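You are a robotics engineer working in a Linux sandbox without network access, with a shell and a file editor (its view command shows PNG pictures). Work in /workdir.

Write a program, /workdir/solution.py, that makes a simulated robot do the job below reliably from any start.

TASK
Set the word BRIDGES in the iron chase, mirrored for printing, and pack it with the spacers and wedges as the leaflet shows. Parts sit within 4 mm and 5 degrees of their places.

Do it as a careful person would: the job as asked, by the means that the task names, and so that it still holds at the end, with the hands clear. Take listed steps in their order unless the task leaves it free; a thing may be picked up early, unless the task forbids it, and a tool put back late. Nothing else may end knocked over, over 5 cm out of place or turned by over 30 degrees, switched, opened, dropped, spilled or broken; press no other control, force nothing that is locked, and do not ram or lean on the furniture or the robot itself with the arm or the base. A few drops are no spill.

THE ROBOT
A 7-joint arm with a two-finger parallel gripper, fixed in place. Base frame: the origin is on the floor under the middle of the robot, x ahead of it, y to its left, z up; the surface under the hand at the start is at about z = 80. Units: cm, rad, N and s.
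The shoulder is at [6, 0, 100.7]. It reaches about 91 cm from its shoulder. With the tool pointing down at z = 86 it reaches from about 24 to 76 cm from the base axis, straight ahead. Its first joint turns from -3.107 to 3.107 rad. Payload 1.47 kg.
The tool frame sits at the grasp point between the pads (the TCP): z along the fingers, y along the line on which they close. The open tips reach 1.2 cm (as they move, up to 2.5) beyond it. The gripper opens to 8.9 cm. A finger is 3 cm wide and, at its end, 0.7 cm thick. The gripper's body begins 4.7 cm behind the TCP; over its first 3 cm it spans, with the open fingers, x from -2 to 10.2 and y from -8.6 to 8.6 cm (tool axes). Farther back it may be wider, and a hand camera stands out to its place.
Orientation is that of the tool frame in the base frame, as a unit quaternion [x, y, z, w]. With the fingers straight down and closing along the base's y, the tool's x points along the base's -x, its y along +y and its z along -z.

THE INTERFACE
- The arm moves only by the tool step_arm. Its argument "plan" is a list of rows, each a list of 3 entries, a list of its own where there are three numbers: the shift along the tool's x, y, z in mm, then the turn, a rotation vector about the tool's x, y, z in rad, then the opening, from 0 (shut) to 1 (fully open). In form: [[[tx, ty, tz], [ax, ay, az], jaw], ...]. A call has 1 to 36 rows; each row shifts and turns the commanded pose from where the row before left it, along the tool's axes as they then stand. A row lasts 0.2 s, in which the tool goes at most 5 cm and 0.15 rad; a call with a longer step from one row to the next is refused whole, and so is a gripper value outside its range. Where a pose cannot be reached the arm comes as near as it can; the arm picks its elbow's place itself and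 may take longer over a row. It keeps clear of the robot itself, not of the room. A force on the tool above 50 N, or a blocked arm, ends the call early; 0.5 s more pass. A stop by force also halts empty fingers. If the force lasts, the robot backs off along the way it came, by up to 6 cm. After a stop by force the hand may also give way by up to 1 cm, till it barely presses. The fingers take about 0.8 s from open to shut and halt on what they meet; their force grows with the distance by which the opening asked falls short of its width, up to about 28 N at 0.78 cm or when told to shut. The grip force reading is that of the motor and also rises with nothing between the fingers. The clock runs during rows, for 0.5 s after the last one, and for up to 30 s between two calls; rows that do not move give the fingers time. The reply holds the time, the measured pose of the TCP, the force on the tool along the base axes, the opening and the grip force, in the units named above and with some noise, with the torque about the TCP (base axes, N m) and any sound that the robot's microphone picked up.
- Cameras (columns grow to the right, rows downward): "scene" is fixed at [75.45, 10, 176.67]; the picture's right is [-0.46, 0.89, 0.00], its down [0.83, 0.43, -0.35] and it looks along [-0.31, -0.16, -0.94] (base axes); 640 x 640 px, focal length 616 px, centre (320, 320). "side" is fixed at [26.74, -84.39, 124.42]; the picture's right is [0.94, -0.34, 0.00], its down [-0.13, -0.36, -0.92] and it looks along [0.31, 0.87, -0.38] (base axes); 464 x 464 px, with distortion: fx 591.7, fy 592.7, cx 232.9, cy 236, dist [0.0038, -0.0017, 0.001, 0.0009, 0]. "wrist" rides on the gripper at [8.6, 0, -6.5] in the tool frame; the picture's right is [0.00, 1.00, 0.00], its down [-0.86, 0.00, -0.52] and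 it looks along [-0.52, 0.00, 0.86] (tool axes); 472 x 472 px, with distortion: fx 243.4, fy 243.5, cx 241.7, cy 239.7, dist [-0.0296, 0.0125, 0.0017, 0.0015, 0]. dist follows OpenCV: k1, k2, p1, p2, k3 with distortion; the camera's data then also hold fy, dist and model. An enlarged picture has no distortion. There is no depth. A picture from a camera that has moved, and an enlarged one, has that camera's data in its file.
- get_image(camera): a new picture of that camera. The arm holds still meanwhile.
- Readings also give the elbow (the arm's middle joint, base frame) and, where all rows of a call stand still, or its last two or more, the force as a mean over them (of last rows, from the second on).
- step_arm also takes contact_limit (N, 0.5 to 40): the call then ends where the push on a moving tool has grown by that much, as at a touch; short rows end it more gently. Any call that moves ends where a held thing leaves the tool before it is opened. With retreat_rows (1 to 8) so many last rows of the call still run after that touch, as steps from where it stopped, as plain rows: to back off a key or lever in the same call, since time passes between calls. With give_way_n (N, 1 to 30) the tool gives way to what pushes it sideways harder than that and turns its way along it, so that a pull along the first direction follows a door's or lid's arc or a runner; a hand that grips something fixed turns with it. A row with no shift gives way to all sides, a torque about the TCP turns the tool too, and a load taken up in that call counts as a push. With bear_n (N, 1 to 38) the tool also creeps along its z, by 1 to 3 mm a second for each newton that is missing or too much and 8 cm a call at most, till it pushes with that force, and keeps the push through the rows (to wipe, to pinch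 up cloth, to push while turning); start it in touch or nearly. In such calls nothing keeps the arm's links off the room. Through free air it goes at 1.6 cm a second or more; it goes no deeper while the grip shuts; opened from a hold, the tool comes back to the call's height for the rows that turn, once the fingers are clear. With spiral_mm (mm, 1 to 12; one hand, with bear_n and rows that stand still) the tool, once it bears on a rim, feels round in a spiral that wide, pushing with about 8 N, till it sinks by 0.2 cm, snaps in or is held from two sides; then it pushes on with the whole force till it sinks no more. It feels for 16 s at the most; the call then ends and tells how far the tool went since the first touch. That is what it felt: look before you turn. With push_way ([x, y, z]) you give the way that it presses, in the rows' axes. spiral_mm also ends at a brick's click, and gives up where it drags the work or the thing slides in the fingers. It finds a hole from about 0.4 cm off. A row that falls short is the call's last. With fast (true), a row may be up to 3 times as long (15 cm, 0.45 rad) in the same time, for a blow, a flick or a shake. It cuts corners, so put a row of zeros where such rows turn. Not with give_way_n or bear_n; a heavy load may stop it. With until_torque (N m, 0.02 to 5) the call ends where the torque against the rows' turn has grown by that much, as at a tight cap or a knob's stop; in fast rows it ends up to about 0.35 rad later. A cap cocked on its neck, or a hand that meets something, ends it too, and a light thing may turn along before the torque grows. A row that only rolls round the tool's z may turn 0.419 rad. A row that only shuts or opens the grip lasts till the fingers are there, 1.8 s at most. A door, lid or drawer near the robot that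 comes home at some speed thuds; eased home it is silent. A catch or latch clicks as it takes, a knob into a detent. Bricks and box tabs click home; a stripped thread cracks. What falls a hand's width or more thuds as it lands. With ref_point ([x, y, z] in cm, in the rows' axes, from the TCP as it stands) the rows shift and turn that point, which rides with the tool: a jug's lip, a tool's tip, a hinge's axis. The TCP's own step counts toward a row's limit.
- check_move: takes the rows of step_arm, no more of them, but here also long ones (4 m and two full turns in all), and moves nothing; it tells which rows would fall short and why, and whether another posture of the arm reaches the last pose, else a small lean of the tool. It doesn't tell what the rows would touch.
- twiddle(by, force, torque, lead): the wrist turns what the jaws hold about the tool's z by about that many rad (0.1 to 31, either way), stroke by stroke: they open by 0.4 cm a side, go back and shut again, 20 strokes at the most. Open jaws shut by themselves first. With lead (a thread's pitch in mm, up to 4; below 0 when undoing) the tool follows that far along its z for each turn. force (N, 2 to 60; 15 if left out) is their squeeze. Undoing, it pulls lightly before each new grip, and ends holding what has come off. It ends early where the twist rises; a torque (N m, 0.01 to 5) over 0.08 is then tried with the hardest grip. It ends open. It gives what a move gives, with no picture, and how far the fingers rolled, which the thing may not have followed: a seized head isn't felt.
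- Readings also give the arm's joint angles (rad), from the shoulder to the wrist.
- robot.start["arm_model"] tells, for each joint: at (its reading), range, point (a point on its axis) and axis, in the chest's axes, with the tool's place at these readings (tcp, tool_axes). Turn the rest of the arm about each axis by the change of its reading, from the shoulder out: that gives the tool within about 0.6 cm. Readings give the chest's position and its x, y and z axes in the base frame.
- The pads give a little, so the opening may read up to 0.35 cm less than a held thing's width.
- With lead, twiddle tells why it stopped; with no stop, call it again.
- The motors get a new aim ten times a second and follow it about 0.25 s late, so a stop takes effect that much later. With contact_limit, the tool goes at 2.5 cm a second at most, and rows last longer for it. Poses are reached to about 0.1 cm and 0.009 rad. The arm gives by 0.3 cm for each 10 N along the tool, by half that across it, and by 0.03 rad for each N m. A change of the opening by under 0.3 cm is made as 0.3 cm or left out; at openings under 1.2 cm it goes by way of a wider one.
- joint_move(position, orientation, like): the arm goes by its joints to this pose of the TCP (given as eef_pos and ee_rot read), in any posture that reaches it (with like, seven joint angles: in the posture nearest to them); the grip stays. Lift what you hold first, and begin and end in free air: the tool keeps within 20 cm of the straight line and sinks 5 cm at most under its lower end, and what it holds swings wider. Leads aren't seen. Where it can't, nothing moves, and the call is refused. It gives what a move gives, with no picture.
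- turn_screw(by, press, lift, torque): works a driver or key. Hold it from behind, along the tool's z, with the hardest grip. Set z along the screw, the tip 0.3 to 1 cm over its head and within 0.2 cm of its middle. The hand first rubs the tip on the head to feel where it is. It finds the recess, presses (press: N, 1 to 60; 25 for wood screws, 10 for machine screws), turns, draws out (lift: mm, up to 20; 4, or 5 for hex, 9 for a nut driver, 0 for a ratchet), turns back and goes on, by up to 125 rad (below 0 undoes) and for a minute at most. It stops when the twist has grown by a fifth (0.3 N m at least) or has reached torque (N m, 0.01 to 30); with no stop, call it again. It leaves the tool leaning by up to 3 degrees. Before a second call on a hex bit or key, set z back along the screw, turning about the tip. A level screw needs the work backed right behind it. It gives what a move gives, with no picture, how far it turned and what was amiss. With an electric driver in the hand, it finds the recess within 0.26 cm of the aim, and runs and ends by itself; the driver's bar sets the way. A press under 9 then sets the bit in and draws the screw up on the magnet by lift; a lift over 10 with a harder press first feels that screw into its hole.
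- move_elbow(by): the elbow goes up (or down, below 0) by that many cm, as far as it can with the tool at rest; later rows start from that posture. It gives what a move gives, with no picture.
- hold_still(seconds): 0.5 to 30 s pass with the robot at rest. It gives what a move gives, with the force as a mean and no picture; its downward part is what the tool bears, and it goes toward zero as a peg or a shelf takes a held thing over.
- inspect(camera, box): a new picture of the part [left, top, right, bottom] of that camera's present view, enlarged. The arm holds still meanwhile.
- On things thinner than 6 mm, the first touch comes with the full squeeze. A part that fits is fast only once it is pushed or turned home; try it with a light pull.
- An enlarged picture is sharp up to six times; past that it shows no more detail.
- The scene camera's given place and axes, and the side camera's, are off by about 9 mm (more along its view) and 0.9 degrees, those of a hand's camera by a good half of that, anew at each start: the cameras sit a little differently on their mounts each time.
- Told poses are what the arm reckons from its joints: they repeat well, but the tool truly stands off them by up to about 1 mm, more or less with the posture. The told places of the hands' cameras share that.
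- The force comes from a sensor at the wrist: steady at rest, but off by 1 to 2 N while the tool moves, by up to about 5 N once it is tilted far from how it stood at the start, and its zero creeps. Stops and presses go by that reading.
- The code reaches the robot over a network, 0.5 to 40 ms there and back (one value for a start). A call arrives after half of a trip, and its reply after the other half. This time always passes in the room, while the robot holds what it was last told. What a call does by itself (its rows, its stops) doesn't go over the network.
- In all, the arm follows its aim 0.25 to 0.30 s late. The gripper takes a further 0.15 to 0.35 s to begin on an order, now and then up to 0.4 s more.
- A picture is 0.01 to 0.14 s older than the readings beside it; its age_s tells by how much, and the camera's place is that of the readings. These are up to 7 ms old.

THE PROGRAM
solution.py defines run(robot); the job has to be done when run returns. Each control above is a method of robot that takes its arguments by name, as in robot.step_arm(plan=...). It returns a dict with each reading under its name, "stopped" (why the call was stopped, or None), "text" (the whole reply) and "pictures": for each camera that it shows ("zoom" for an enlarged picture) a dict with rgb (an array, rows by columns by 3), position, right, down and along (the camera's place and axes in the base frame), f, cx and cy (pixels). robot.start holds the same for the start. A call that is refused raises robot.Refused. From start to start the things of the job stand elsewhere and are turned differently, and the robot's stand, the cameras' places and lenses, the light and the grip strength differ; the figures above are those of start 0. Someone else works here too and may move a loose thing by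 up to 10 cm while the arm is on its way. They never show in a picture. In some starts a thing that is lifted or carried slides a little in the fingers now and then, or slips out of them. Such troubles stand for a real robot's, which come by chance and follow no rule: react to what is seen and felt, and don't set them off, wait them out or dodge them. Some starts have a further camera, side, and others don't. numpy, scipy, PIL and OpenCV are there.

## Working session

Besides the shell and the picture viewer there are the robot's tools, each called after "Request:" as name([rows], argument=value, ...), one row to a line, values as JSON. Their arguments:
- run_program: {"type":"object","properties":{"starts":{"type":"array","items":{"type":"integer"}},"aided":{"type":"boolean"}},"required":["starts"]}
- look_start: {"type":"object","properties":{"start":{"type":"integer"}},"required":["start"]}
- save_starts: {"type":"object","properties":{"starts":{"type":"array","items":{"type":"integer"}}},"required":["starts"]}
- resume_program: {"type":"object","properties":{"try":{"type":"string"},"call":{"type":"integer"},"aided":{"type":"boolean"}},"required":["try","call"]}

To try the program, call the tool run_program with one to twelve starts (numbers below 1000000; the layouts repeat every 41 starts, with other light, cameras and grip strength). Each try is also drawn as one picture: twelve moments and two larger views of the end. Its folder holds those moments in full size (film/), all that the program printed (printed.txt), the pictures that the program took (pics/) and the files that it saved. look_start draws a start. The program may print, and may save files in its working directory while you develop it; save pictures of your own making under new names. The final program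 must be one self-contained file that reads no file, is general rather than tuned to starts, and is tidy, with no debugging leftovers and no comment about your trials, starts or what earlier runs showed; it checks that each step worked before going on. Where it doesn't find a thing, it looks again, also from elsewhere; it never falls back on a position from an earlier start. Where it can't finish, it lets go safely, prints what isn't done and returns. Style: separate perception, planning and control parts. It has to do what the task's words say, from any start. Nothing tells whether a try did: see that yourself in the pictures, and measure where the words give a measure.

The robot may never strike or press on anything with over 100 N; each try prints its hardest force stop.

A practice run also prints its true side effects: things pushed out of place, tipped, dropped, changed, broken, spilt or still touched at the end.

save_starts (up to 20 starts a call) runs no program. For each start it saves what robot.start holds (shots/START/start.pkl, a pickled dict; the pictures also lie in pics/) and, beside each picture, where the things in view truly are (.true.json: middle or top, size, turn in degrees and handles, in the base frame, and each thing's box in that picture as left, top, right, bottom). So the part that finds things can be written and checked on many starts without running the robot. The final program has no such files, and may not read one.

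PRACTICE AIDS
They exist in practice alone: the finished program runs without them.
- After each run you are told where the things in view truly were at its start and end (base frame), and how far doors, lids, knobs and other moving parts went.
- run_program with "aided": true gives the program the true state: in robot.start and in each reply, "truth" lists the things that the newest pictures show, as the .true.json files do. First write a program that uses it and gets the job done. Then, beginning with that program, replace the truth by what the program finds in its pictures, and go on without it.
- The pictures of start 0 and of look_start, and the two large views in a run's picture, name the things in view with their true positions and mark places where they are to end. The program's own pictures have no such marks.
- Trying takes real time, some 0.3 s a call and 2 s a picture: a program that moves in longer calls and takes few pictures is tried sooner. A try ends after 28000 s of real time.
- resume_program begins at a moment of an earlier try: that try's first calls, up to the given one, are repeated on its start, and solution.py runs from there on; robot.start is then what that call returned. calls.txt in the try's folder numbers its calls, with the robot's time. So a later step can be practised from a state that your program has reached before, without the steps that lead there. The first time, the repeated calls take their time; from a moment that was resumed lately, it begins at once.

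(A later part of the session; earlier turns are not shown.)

View /workdir/pics/leaf0.png

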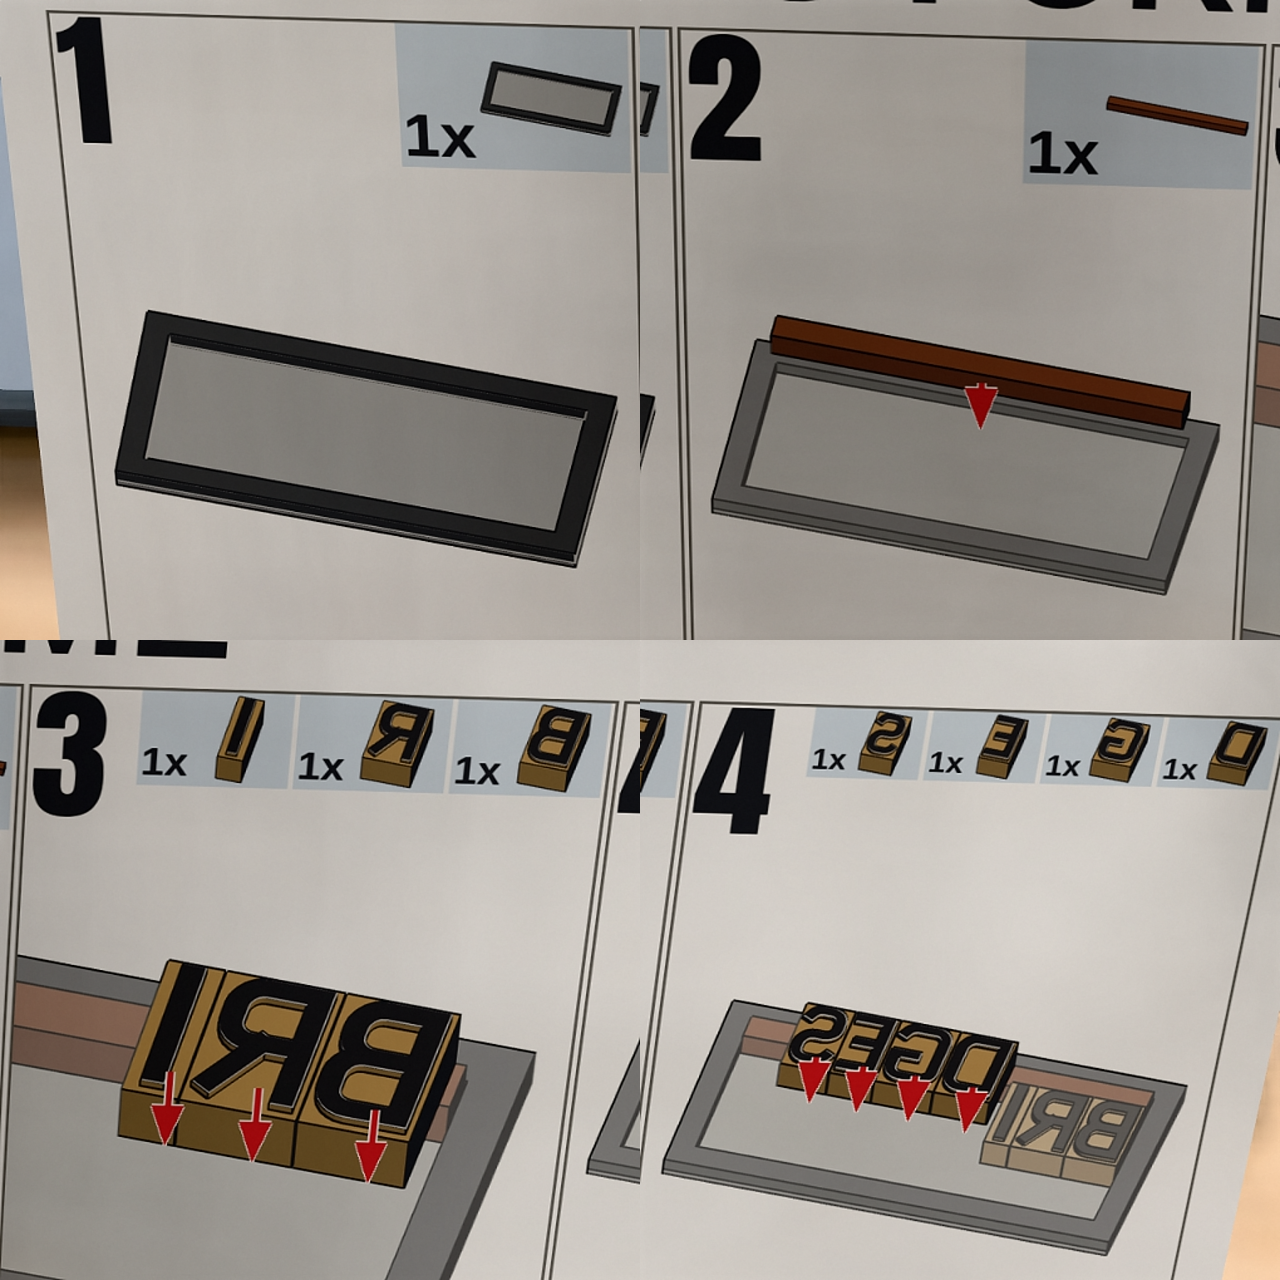

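View /workdir/pics/leaf1.png

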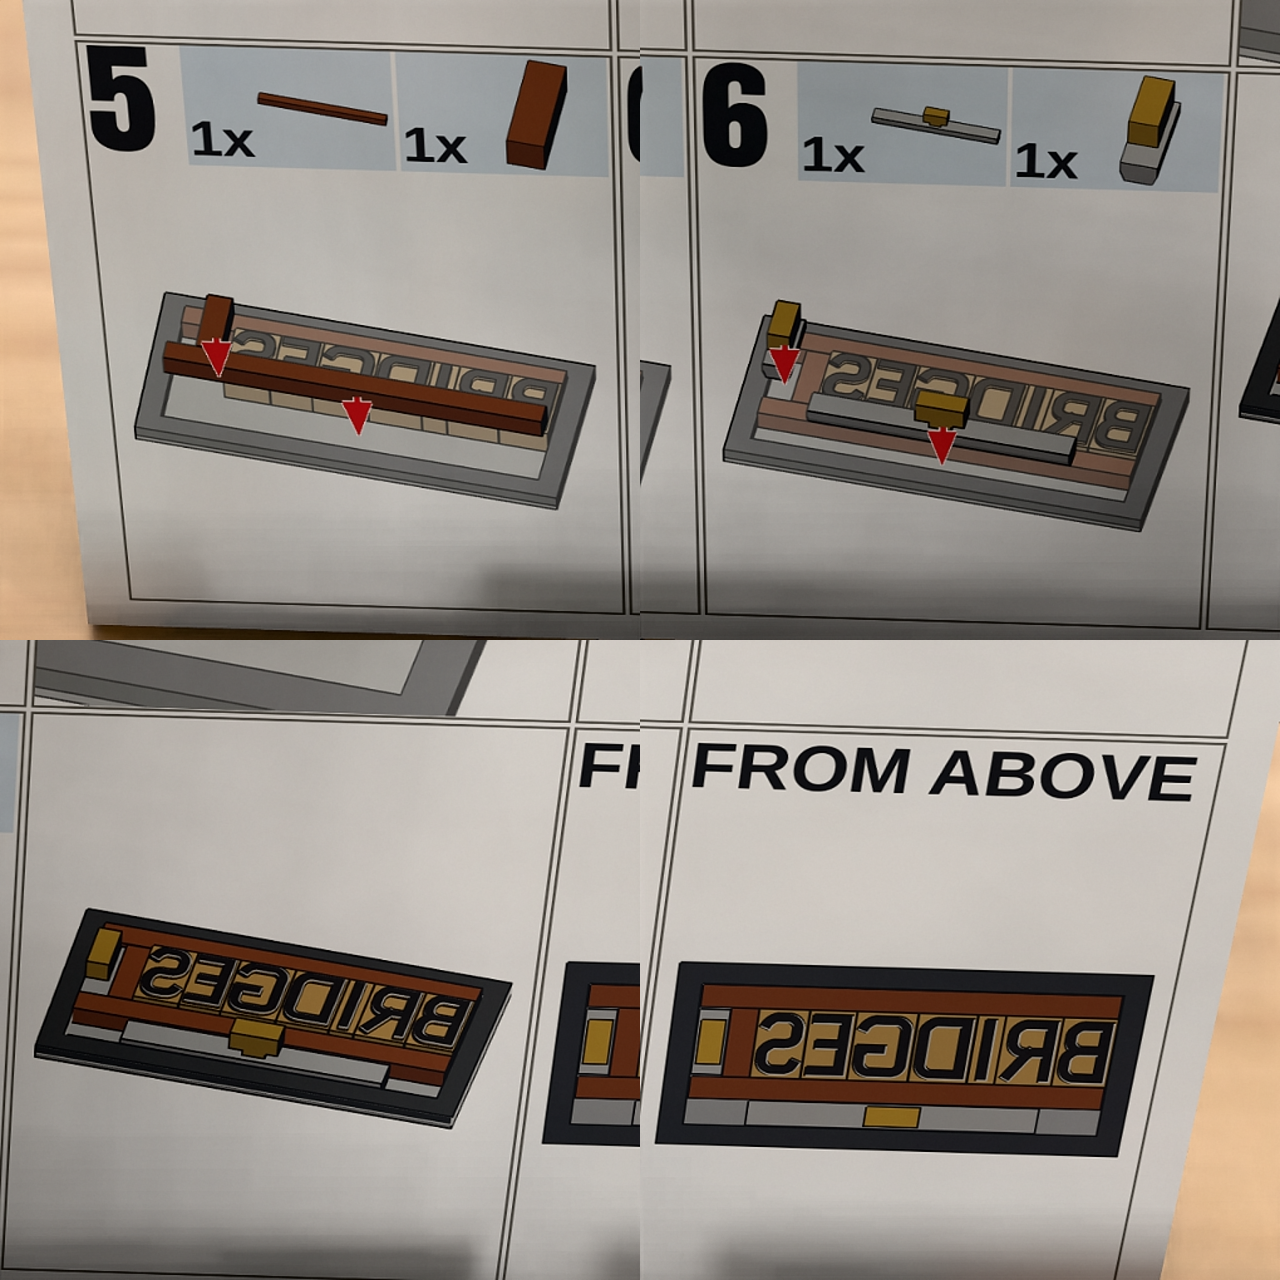

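View /workdir/pics/leaf2.png

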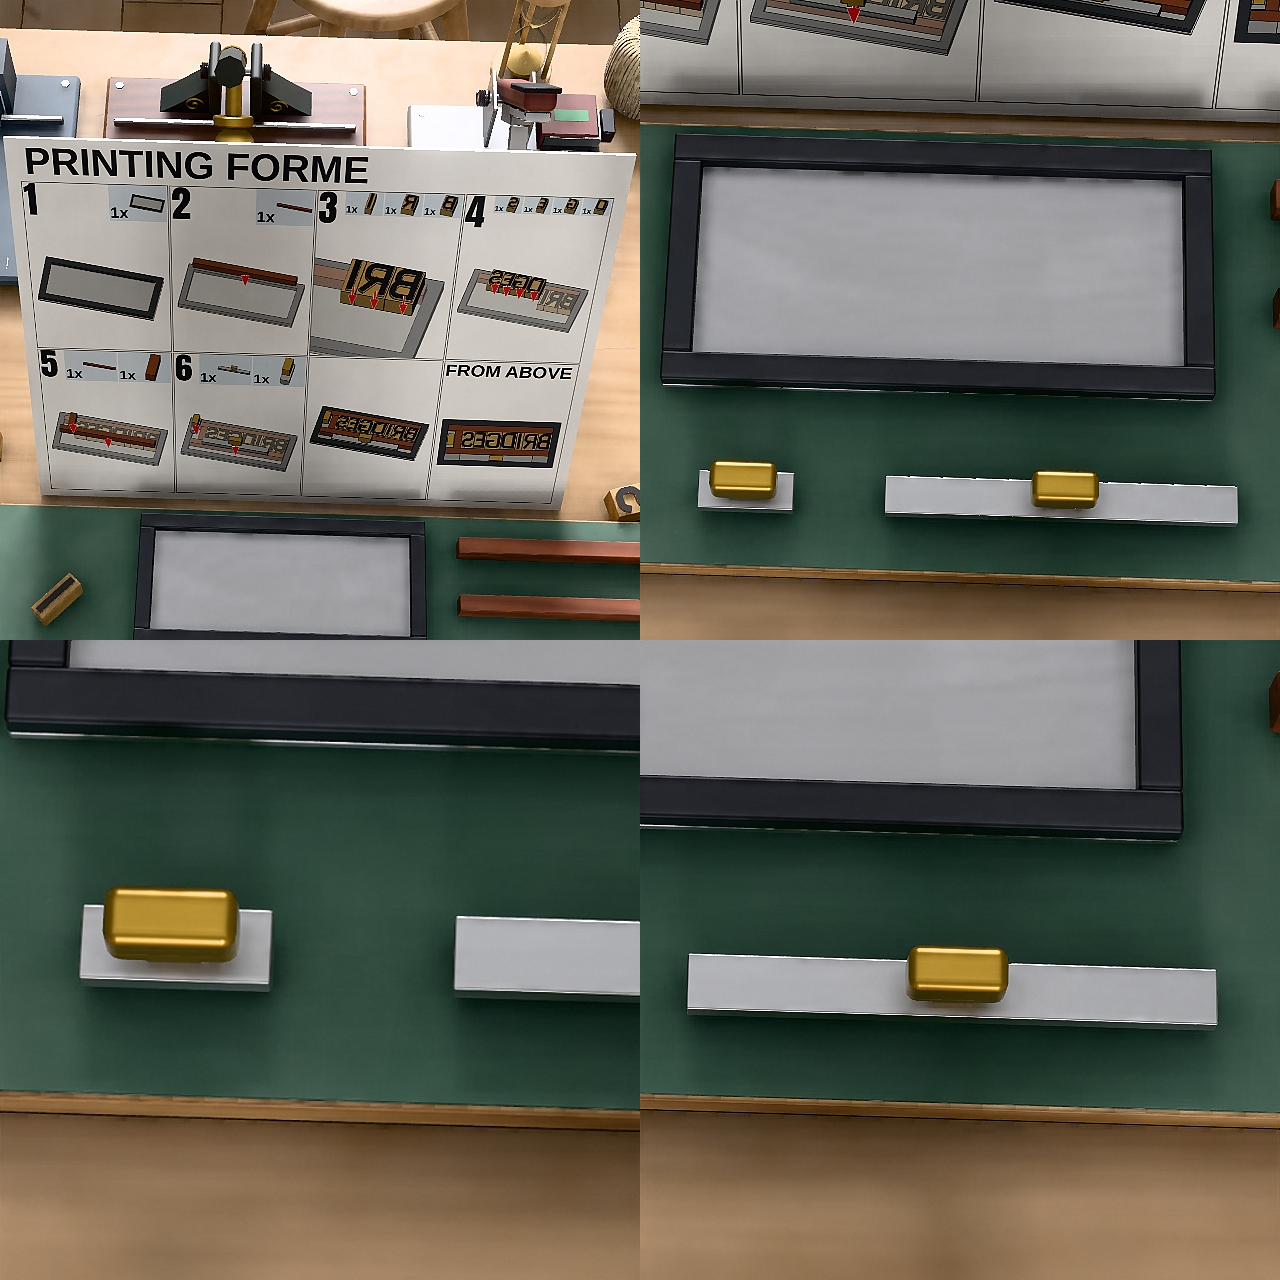

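```bash
cd /workdir; cat > tools_truth.py <<'EOF'
import json,glob,pickle,sys
import numpy as np
def truth(s):
    out=[]
    for f in sorted(glob.glob(f'shots/{s}/pics/*.true.json')):
        for t in json.load(open(f))['things']:
            if not any(o['name']==t['name'] and o['centre']==t['centre'] for o in out): out.append(t)
    return out
if __name__=='__main__':
    for s in map(int,sys.argv[1:]):
        d=pickle.load(open(f'shots/{s}/start.pkl','rb'))
        print('==',s,d['eef_pos'],d['ee_rot'],list(d['pictures']),d['pictures']['scene']['position'],d['pictures']['scene']['f'],d['pictures']['wrist']['f'],d['pictures']['wrist']['rgb'].shape,d['chest position'])
        for t in sorted(truth(s),key=lambda t:t['name']):
            print('   ',t['name'],t['centre'],t['size'],t['yaw'],t['tilt'],t['foot_top_z'], {k:v for k,v in t.items() if k not in('name','centre','size','yaw','tilt','foot_top_z','box')} or '')
EOF
python3 tools_truth.py 1 2 3 4 5 6 7
```

```text
== 1 [48.11, -23.2, 106.25] [-0.001, 1.0, 0.0, 0.0] ['scene', 'wrist', 'side'] [ 19.4    8.2  180.19] 706.6 243.4 (472, 472, 3) [-0.02, 0.01, 100.72]
    booklet [55.0, -41.0, 80.3] [14.8, 10.5, 0.2] -97.0 0 [80.2, 80.4] 
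    booklet [55.0, -41.0, 80.1] [14.8, 10.5, 0.2] -86.0 0 [80.0, 80.2] 
    letter b block [43.1, 35.8, 82.7] [2.6, 4.0, 2.3] -107.0 0 [81.5, 83.8] 
    letter d block [38.1, 43.1, 81.2] [2.8, 4.0, 2.3] 3.0 0 [80.0, 82.3] 
    letter e block [63.8, 31.1, 81.2] [2.2, 4.0, 2.3] 3.0 0 [80.0, 82.3] 
    letter g block [40.3, 24.5, 82.7] [2.9, 4.0, 2.3] 86.0 0 [81.5, 83.8] 
    letter i block [50.3, 23.1, 82.7] [1.3, 4.0, 2.3] 47.0 0 [81.5, 83.8] 
    letter r block [55.8, 36.3, 82.7] [2.7, 4.0, 2.3] -126.0 0 [81.5, 83.8] 
    letter s block [60.4, -22.4, 81.2] [2.4, 4.0, 2.3] -164.0 0 [80.0, 82.3] 
    long spacer [55.6, -17.8, 82.3] [19.9, 1.3, 1.6] -90.0 0 [81.5, 83.1] 
    long spacer [50.9, -17.8, 82.3] [19.9, 1.3, 1.6] -90.0 0 [81.5, 83.1] 
    long wedge [42.5, 0.9, 83.4] [14.0, 1.5, 3.9] -90.0 0 [81.5, 85.4] 
    short spacer [40.2, -22.7, 82.3] [4.0, 1.3, 1.6] -14.0 0 [81.5, 83.1] 
    short wedge [42.5, 13.4, 83.4] [3.8, 1.5, 3.9] -90.0 0 [81.5, 85.4] 
    staple strip [71.0, -29.0, 80.3] [4.0, 1.3, 0.6] 90.0 0 [80.0, 80.6] 
    staple strip [74.0, -29.0, 80.3] [4.0, 1.3, 0.6] 90.0 0 [80.0, 80.6] 
== 2 [41.67, -21.88, 113.17] [-0.001, 1.0, 0.0, 0.0] ['scene', 'wrist', 'side'] [ 68.52  13.   179.25] 683.1 243.4 (472, 472, 3) [0.0, -0.01, 100.7]
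    iron chase [62.3, -4.1, 82.1] [22.4, 10.7, 1.3] -90.0 0 [81.5, 82.8] 
    letter b block [52.2, 24.1, 82.7] [2.6, 4.0, 2.3] -50.0 0 [81.5, 83.8] 
    letter d block [47.8, 29.4, 81.9] [2.8, 4.0, 2.3] 86.0 26 [80.0, 83.9] 
    letter e block [72.2, 23.2, 81.2] [2.2, 4.0, 2.3] -63.0 0 [80.0, 82.3] 
    letter g block [50.1, 14.0, 82.7] [2.9, 4.0, 2.3] 96.0 0 [81.5, 83.8] 
    letter i block [60.5, 15.9, 82.7] [1.3, 4.0, 2.3] -170.0 0 [81.5, 83.8] 
    letter r block [58.2, 27.8, 82.7] [2.7, 4.0, 2.3] 137.0 0 [81.5, 83.8] 
    letter s block [50.9, -36.6, 82.7] [2.4, 4.0, 2.3] 34.0 0 [81.5, 83.8] 
    long spacer [65.6, -27.8, 82.3] [19.9, 1.3, 1.6] -90.0 0 [81.5, 83.1] 
    long spacer [60.9, -27.8, 82.3] [19.9, 1.3, 1.6] -90.0 0 [81.5, 83.1] 
    long wedge [52.5, -9.1, 83.4] [14.0, 1.5, 3.9] -90.0 0 [81.5, 85.4] 
    short spacer [55.3, -27.8, 82.3] [4.0, 1.3, 1.6] -128.0 0 [81.5, 83.1] 
    short wedge [54.4, -21.6, 83.4] [3.8, 1.5, 3.9] 163.0 0 [81.5, 85.4] 
    typesetting board [59.1, -4.1, 80.7] [68.0, 19.0, 1.5] -90.0 0 [80.0, 81.5] 
== 3 [42.84, -21.02, 106.03] [-0.001, 1.0, 0.0, 0.0] ['scene', 'wrist', 'side'] [ 49.09  -7.42 185.9 ] 636.9 243.4 (472, 472, 3) [0.02, 0.02, 100.7]
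    iron chase [67.3, -14.1, 82.1] [22.4, 10.7, 1.3] -90.0 0 [81.5, 82.8] 
    letter b block [57.1, 14.0, 82.7] [2.6, 4.0, 2.3] -115.0 0 [81.5, 83.8] 
    letter d block [62.3, 24.0, 81.3] [2.8, 4.0, 2.3] -34.0 0 [80.1, 82.4] 
    letter e block [63.0, 17.5, 82.7] [2.2, 4.0, 2.3] -179.0 0 [81.5, 83.8] 
    letter g block [59.6, 2.9, 82.7] [2.9, 4.0, 2.3] -87.0 0 [81.5, 83.8] 
    letter i block [67.1, 5.9, 82.7] [1.3, 4.0, 2.3] -25.0 0 [81.5, 83.8] 
    letter r block [77.9, 10.6, 81.2] [2.7, 4.0, 2.3] -10.0 0 [80.0, 82.3] 
    letter s block [62.2, -45.1, 82.7] [2.4, 4.0, 2.3] -95.0 0 [81.5, 83.8] 
    long spacer [70.6, -37.8, 82.3] [19.9, 1.3, 1.6] -90.0 0 [81.5, 83.1] 
    long spacer [56.4, -34.1, 82.3] [19.9, 1.3, 1.6] -173.0 0 [81.5, 83.1] 
    long wedge [57.5, -19.1, 83.4] [14.0, 1.5, 3.9] -90.0 0 [81.5, 85.4] 
    printing forme leaflet [84.4, -15.5, 93.3] [42.0, 19.3, 26.5] -90.0 0 [80.0, 106.5] 
    short spacer [54.8, -44.1, 82.3] [4.0, 1.3, 1.6] 174.0 0 [81.5, 83.1] 
    short wedge [57.5, -6.6, 83.4] [3.8, 1.5, 3.9] -90.0 0 [81.5, 85.4] 
    typesetting board [64.1, -14.1, 80.7] [68.0, 19.0, 1.5] -90.0 0 [80.0, 81.5] 
== 4 [43.11, -3.71, 114.31] [-0.001, 1.0, 0.0, 0.0] ['scene', 'wrist', 'side'] [ 57.71 -27.02 181.15] 700.4 243.4 (472, 472, 3) [-0.01, 0.01, 100.7]
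    iron chase [57.3, -9.1, 82.1] [22.4, 10.7, 1.3] -90.0 0 [81.5, 82.8] 
    letter b block [49.6, 14.4, 82.7] [2.6, 4.0, 2.3] -86.0 0 [81.5, 83.8] 
    letter d block [48.0, 27.4, 81.2] [2.8, 4.0, 2.3] 89.0 0 [80.0, 82.3] 
    letter e block [67.7, 16.1, 81.2] [2.2, 4.0, 2.3] 4.0 0 [80.0, 82.3] 
    letter g block [49.6, 7.9, 82.7] [2.9, 4.0, 2.3] -87.0 0 [81.5, 83.8] 
    letter i block [53.6, 9.8, 82.7] [1.3, 4.0, 2.3] 38.0 0 [81.5, 83.8] 
    letter r block [60.6, 21.9, 82.7] [2.7, 4.0, 2.3] 1.0 0 [81.5, 83.8] 
    letter s block [65.4, -38.6, 81.9] [2.4, 4.0, 2.3] 98.0 27 [80.0, 83.9] 
    long spacer [60.6, -32.8, 82.3] [19.9, 1.3, 1.6] -90.0 0 [81.5, 83.1] 
    long spacer [55.9, -32.8, 82.3] [19.9, 1.3, 1.6] -90.0 0 [81.5, 83.1] 
    long wedge [47.5, -14.1, 83.4] [14.0, 1.5, 3.9] -90.0 0 [81.5, 85.4] 
    printing forme leaflet [74.4, -10.5, 93.3] [42.0, 19.3, 26.5] -90.0 0 [80.0, 106.5] 
    short spacer [48.3, -26.6, 82.3] [4.0, 1.3, 1.6] 100.0 0 [81.5, 83.1] 
    short wedge [47.5, -1.6, 83.4] [3.8, 1.5, 3.9] -90.0 0 [81.5, 85.4] 
    typesetting board [54.1, -9.1, 80.7] [68.0, 19.0, 1.5] -90.0 0 [80.0, 81.5] 
== 5 [39.11, -2.67, 111.73] [0.0, 1.0, 0.0, -0.001] ['scene', 'wrist', 'side'] [ 79.16  -8.18 177.55] 711.5 243.4 (472, 472, 3) [-0.01, 0.01, 100.71]
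    iron chase [57.3, -9.1, 82.1] [22.4, 10.7, 1.3] -90.0 0 [81.5, 82.8] 
    letter b block [45.1, 16.3, 82.7] [2.6, 4.0, 2.3] 175.0 0 [81.5, 83.8] 
    letter d block [49.7, 24.0, 82.7] [2.8, 4.0, 2.3] 146.0 0 [81.5, 83.8] 
    letter e block [58.6, 14.4, 82.7] [2.2, 4.0, 2.3] -90.0 0 [81.5, 83.8] 
    letter g block [46.9, 10.6, 82.7] [2.9, 4.0, 2.3] -134.0 0 [81.5, 83.8] 
    letter i block [56.6, 11.2, 82.7] [1.3, 4.0, 2.3] 8.0 0 [81.5, 83.8] 
    letter r block [62.2, 23.7, 82.7] [2.7, 4.0, 2.3] 57.0 0 [81.5, 83.8] 
    letter s block [48.7, -41.5, 82.7] [2.4, 4.0, 2.3] -46.0 0 [81.5, 83.8] 
    long spacer [60.6, -32.8, 82.3] [19.9, 1.3, 1.6] -90.0 0 [81.5, 83.1] 
    long spacer [55.9, -32.8, 82.3] [19.9, 1.3, 1.6] -90.0 0 [81.5, 83.1] 
    long wedge [47.5, -14.1, 83.4] [14.0, 1.5, 3.9] -90.0 0 [81.5, 85.4] 
    printing forme leaflet [74.4, -10.5, 93.3] [42.0, 19.3, 26.5] -90.0 0 [80.0, 106.5] 
    short spacer [45.8, -31.3, 82.3] [4.0, 1.3, 1.6] -166.0 0 [81.5, 83.1] 
    short wedge [47.5, -1.6, 83.4] [3.8, 1.5, 3.9] -90.0 0 [81.5, 85.4] 
    typesetting board [54.1, -9.1, 80.7] [68.0, 19.0, 1.5] -90.0 0 [80.0, 81.5] 
== 6 [32.63, -30.83, 107.88] [0.0, 1.0, 0.0, 0.0] ['scene', 'wrist', 'side'] [ 24.49 -13.32 181.63] 617.7 243.4 (472, 472, 3) [-0.02, -0.0, 100.7]
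    iron chase [57.3, -14.1, 82.1] [22.4, 10.7, 1.3] -90.0 0 [81.5, 82.8] 
    letter b block [49.6, 9.7, 82.7] [2.6, 4.0, 2.3] 120.0 0 [81.5, 83.8] 
    letter d block [45.4, 15.0, 82.7] [2.8, 4.0, 2.3] 41.0 0 [81.5, 83.8] 
    letter e block [61.5, 19.0, 82.7] [2.2, 4.0, 2.3] -115.0 0 [81.5, 83.8] 
    letter g block [49.6, 2.9, 82.7] [2.9, 4.0, 2.3] -87.0 0 [81.5, 83.8] 
    letter i block [58.6, 2.9, 82.7] [1.3, 4.0, 2.3] -88.0 0 [81.5, 83.8] 
    letter r block [67.8, 9.5, 81.2] [2.7, 4.0, 2.3] -82.0 0 [80.0, 82.3] 
    letter s block [45.0, -39.3, 82.7] [2.4, 4.0, 2.3] -141.0 0 [81.5, 83.8] 
    long spacer [60.6, -37.8, 82.3] [19.9, 1.3, 1.6] -90.0 0 [81.5, 83.1] 
    long spacer [50.9, -44.4, 82.3] [19.9, 1.3, 1.6] -92.0 0 [81.5, 83.1] 
    long wedge [47.2, -17.3, 83.4] [14.0, 1.5, 3.9] -94.0 0 [81.5, 85.4] 
    short spacer [48.6, -32.6, 82.3] [4.0, 1.3, 1.6] -90.0 0 [81.5, 83.1] 
    short wedge [47.5, -2.1, 83.4] [3.8, 1.5, 3.9] -122.0 0 [81.5, 85.4] 
    typesetting board [54.1, -14.1, 80.7] [68.0, 19.0, 1.5] -90.0 0 [80.0, 81.5] 
== 7 [35.57, -29.64, 113.94] [0.0, 1.0, 0.0, 0.0] ['scene', 'wrist', 'side'] [ 17.43   1.09 180.41] 714.5 243.4 (472, 472, 3) [0.01, 0.02, 100.69]
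    iron chase [52.3, -9.1, 82.1] [22.4, 10.7, 1.3] -90.0 0 [81.5, 82.8] 
    letter b block [46.1, 19.4, 82.7] [2.6, 4.0, 2.3] 156.0 0 [81.5, 83.8] 
    letter d block [39.7, 23.3, 82.7] [2.8, 4.0, 2.3] 19.0 0 [81.5, 83.8] 
    letter e block [53.6, 14.4, 82.7] [2.2, 4.0, 2.3] -90.0 0 [81.5, 83.8] 
    letter g block [44.6, 7.9, 82.7] [2.9, 4.0, 2.3] -87.0 0 [81.5, 83.8] 
    letter i block [47.5, 7.0, 82.7] [1.3, 4.0, 2.3] 9.0 0 [81.5, 83.8] 
    letter r block [57.2, 22.8, 82.7] [2.7, 4.0, 2.3] 52.0 0 [81.5, 83.8] 
    letter s block [41.7, -38.6, 82.7] [2.4, 4.0, 2.3] -98.0 0 [81.5, 83.8] 
    long spacer [55.6, -32.8, 82.3] [19.9, 1.3, 1.6] -90.0 0 [81.5, 83.1] 
    long spacer [50.9, -32.8, 82.3] [19.9, 1.3, 1.6] -90.0 0 [81.5, 83.1] 
    long wedge [43.1, -16.6, 83.4] [14.0, 1.5, 3.9] 89.0 0 [81.5, 85.4] 
    short spacer [46.0, -30.0, 82.3] [4.0, 1.3, 1.6] 105.0 0 [81.5, 83.1] 
    short wedge [42.5, -1.6, 83.4] [3.8, 1.5, 3.9] -90.0 0 [81.5, 85.4] 
    typesetting board [49.1, -9.1, 80.7] [68.0, 19.0, 1.5] -90.0 0 [80.0, 81.5] 
```

```bash
cd /workdir; python3 -c "
from PIL import Image
import pickle
for n in range(2):
    m=Image.new('RGB',(1920,1280))
    for k in range(6):
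        d=pickle.load(open(f'shots/{2+n*6+k}/start.pkl','rb'))
        m.paste(Image.fromarray(d['pictures']['scene']['rgb']).resize((640,640)),((k%3)*640,(k//3)*640))
    m.save(f'pics/scenes{n}.png')
"
```

```text
(no output)
```

View /workdir/pics/scenes0.png

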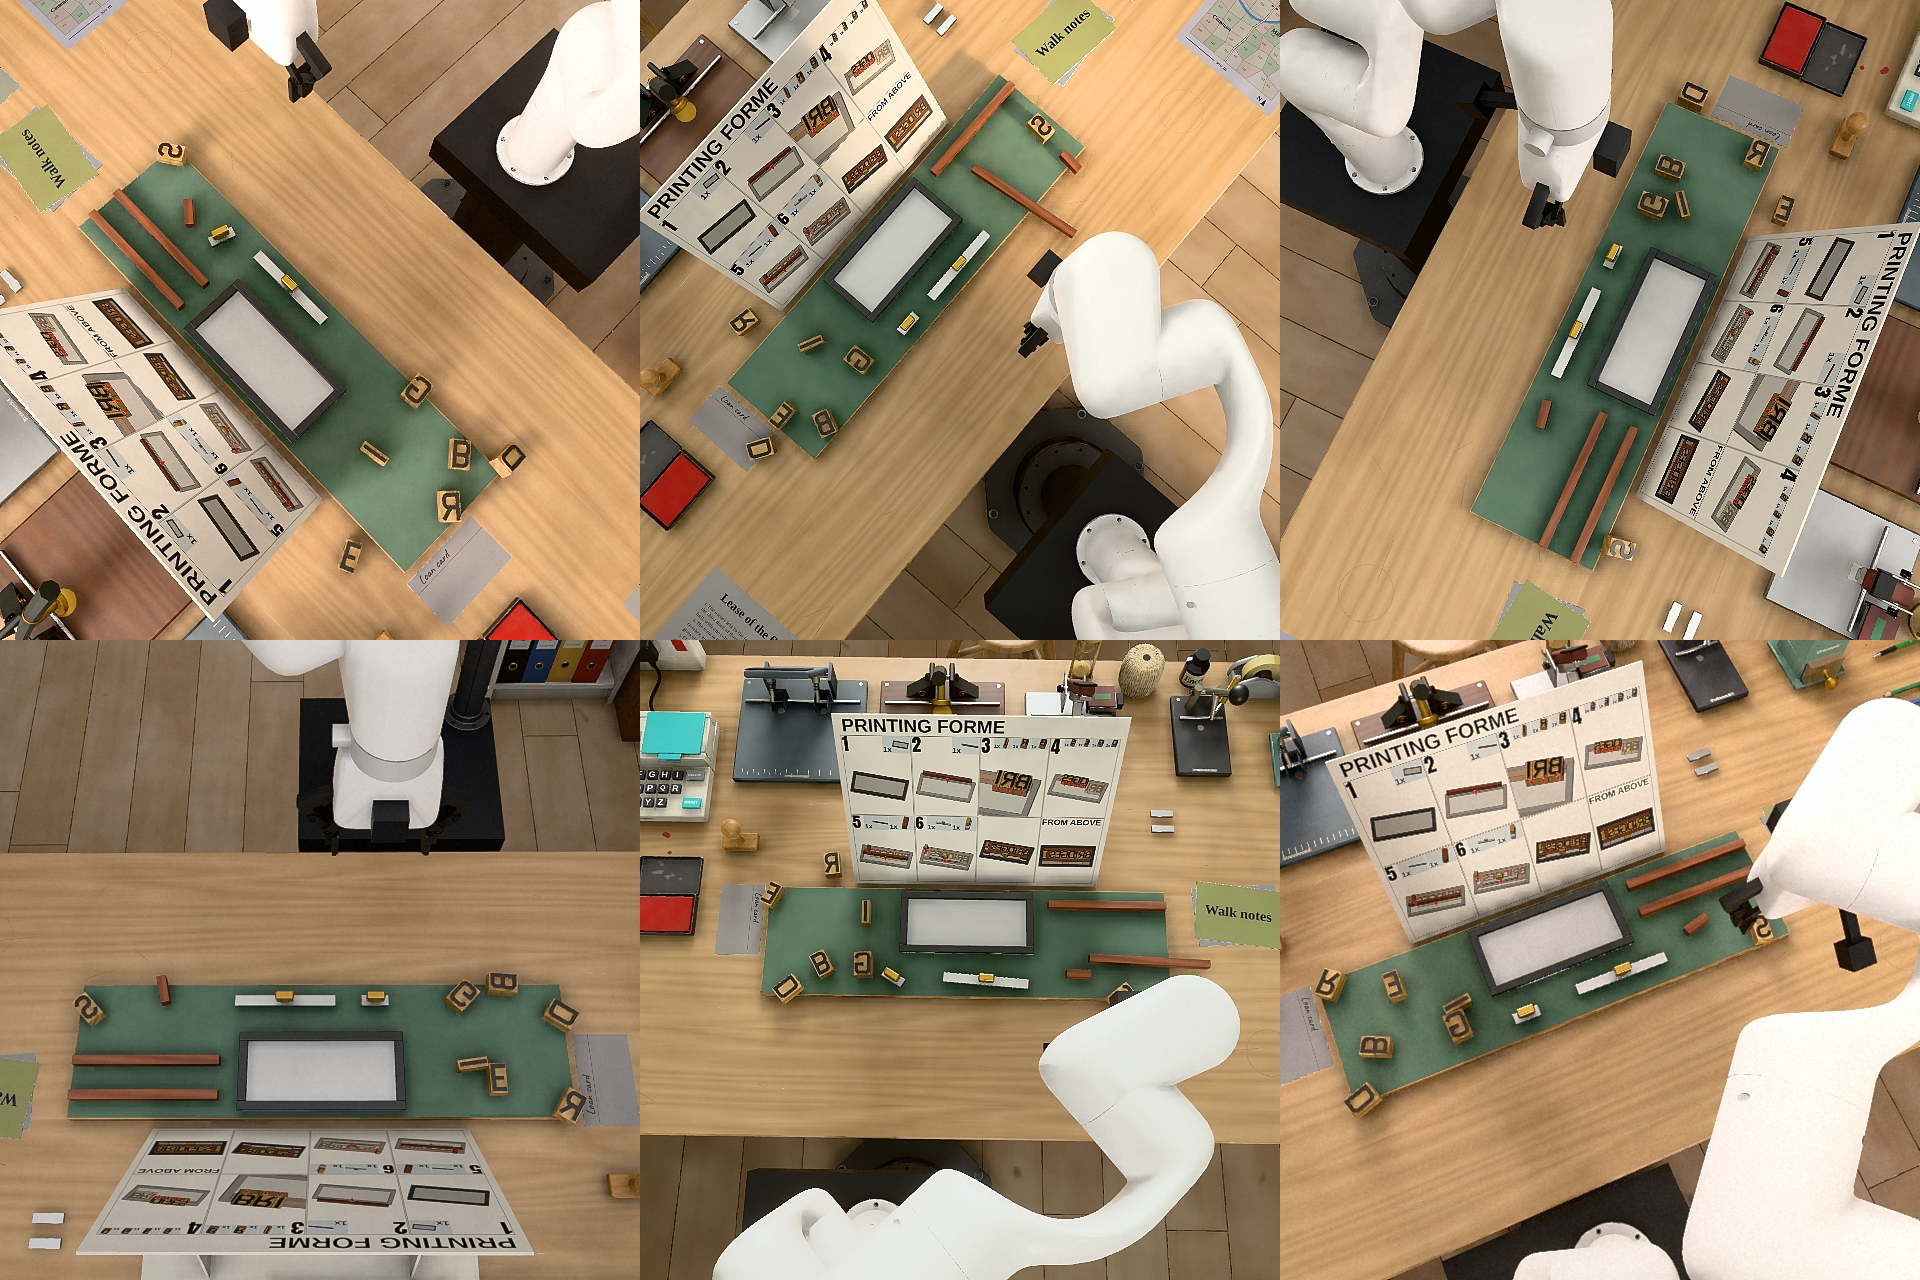

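```bash
cd /workdir; python3 tools_truth.py 8 9 10 11 12 13 14 15 16 17 18 19 | sed -e 's/letter //; s/ block//' | awk '{$1=$1};1' | python3 -c "
import sys,re
for l in sys.stdin:
    l=l.strip()
    if l.startswith('=='): print(); print(l); continue
    m=re.match(r'(.*?) (\[.*?\]) (\[.*?\]) (\S+) (\S+) (\[.*?\])',l)
    print(m[1],m[2].replace(', ',' '),m[4],('TILT '+m[5]) if m[5]!='0' else '',end='; ')
"
```

```text
== 8 [41.78, 28.71, 106.61] [0.0, 1.0, 0.0, 0.0] ['scene', 'wrist', 'side'] [ 33.91 -10.17 181.44] 683.4 243.4 (472, 472, 3) [-0.0, 0.0, 100.7]
ink pad [72.0 43.0 80.8] -90.0 ; Traceback (most recent call last):
  File "/workdir/tools_truth.py", line 14, in <module>
    print('   ',t['name'],t['centre'],t['size'],t['yaw'],t['tilt'],t['foot_top_z'], {k:v for k,v in t.items() if k not in('name','centre','size','yaw','tilt','foot_top_z','box')} or '')
                                      ~^^^^^^^^
KeyError: 'size'
```

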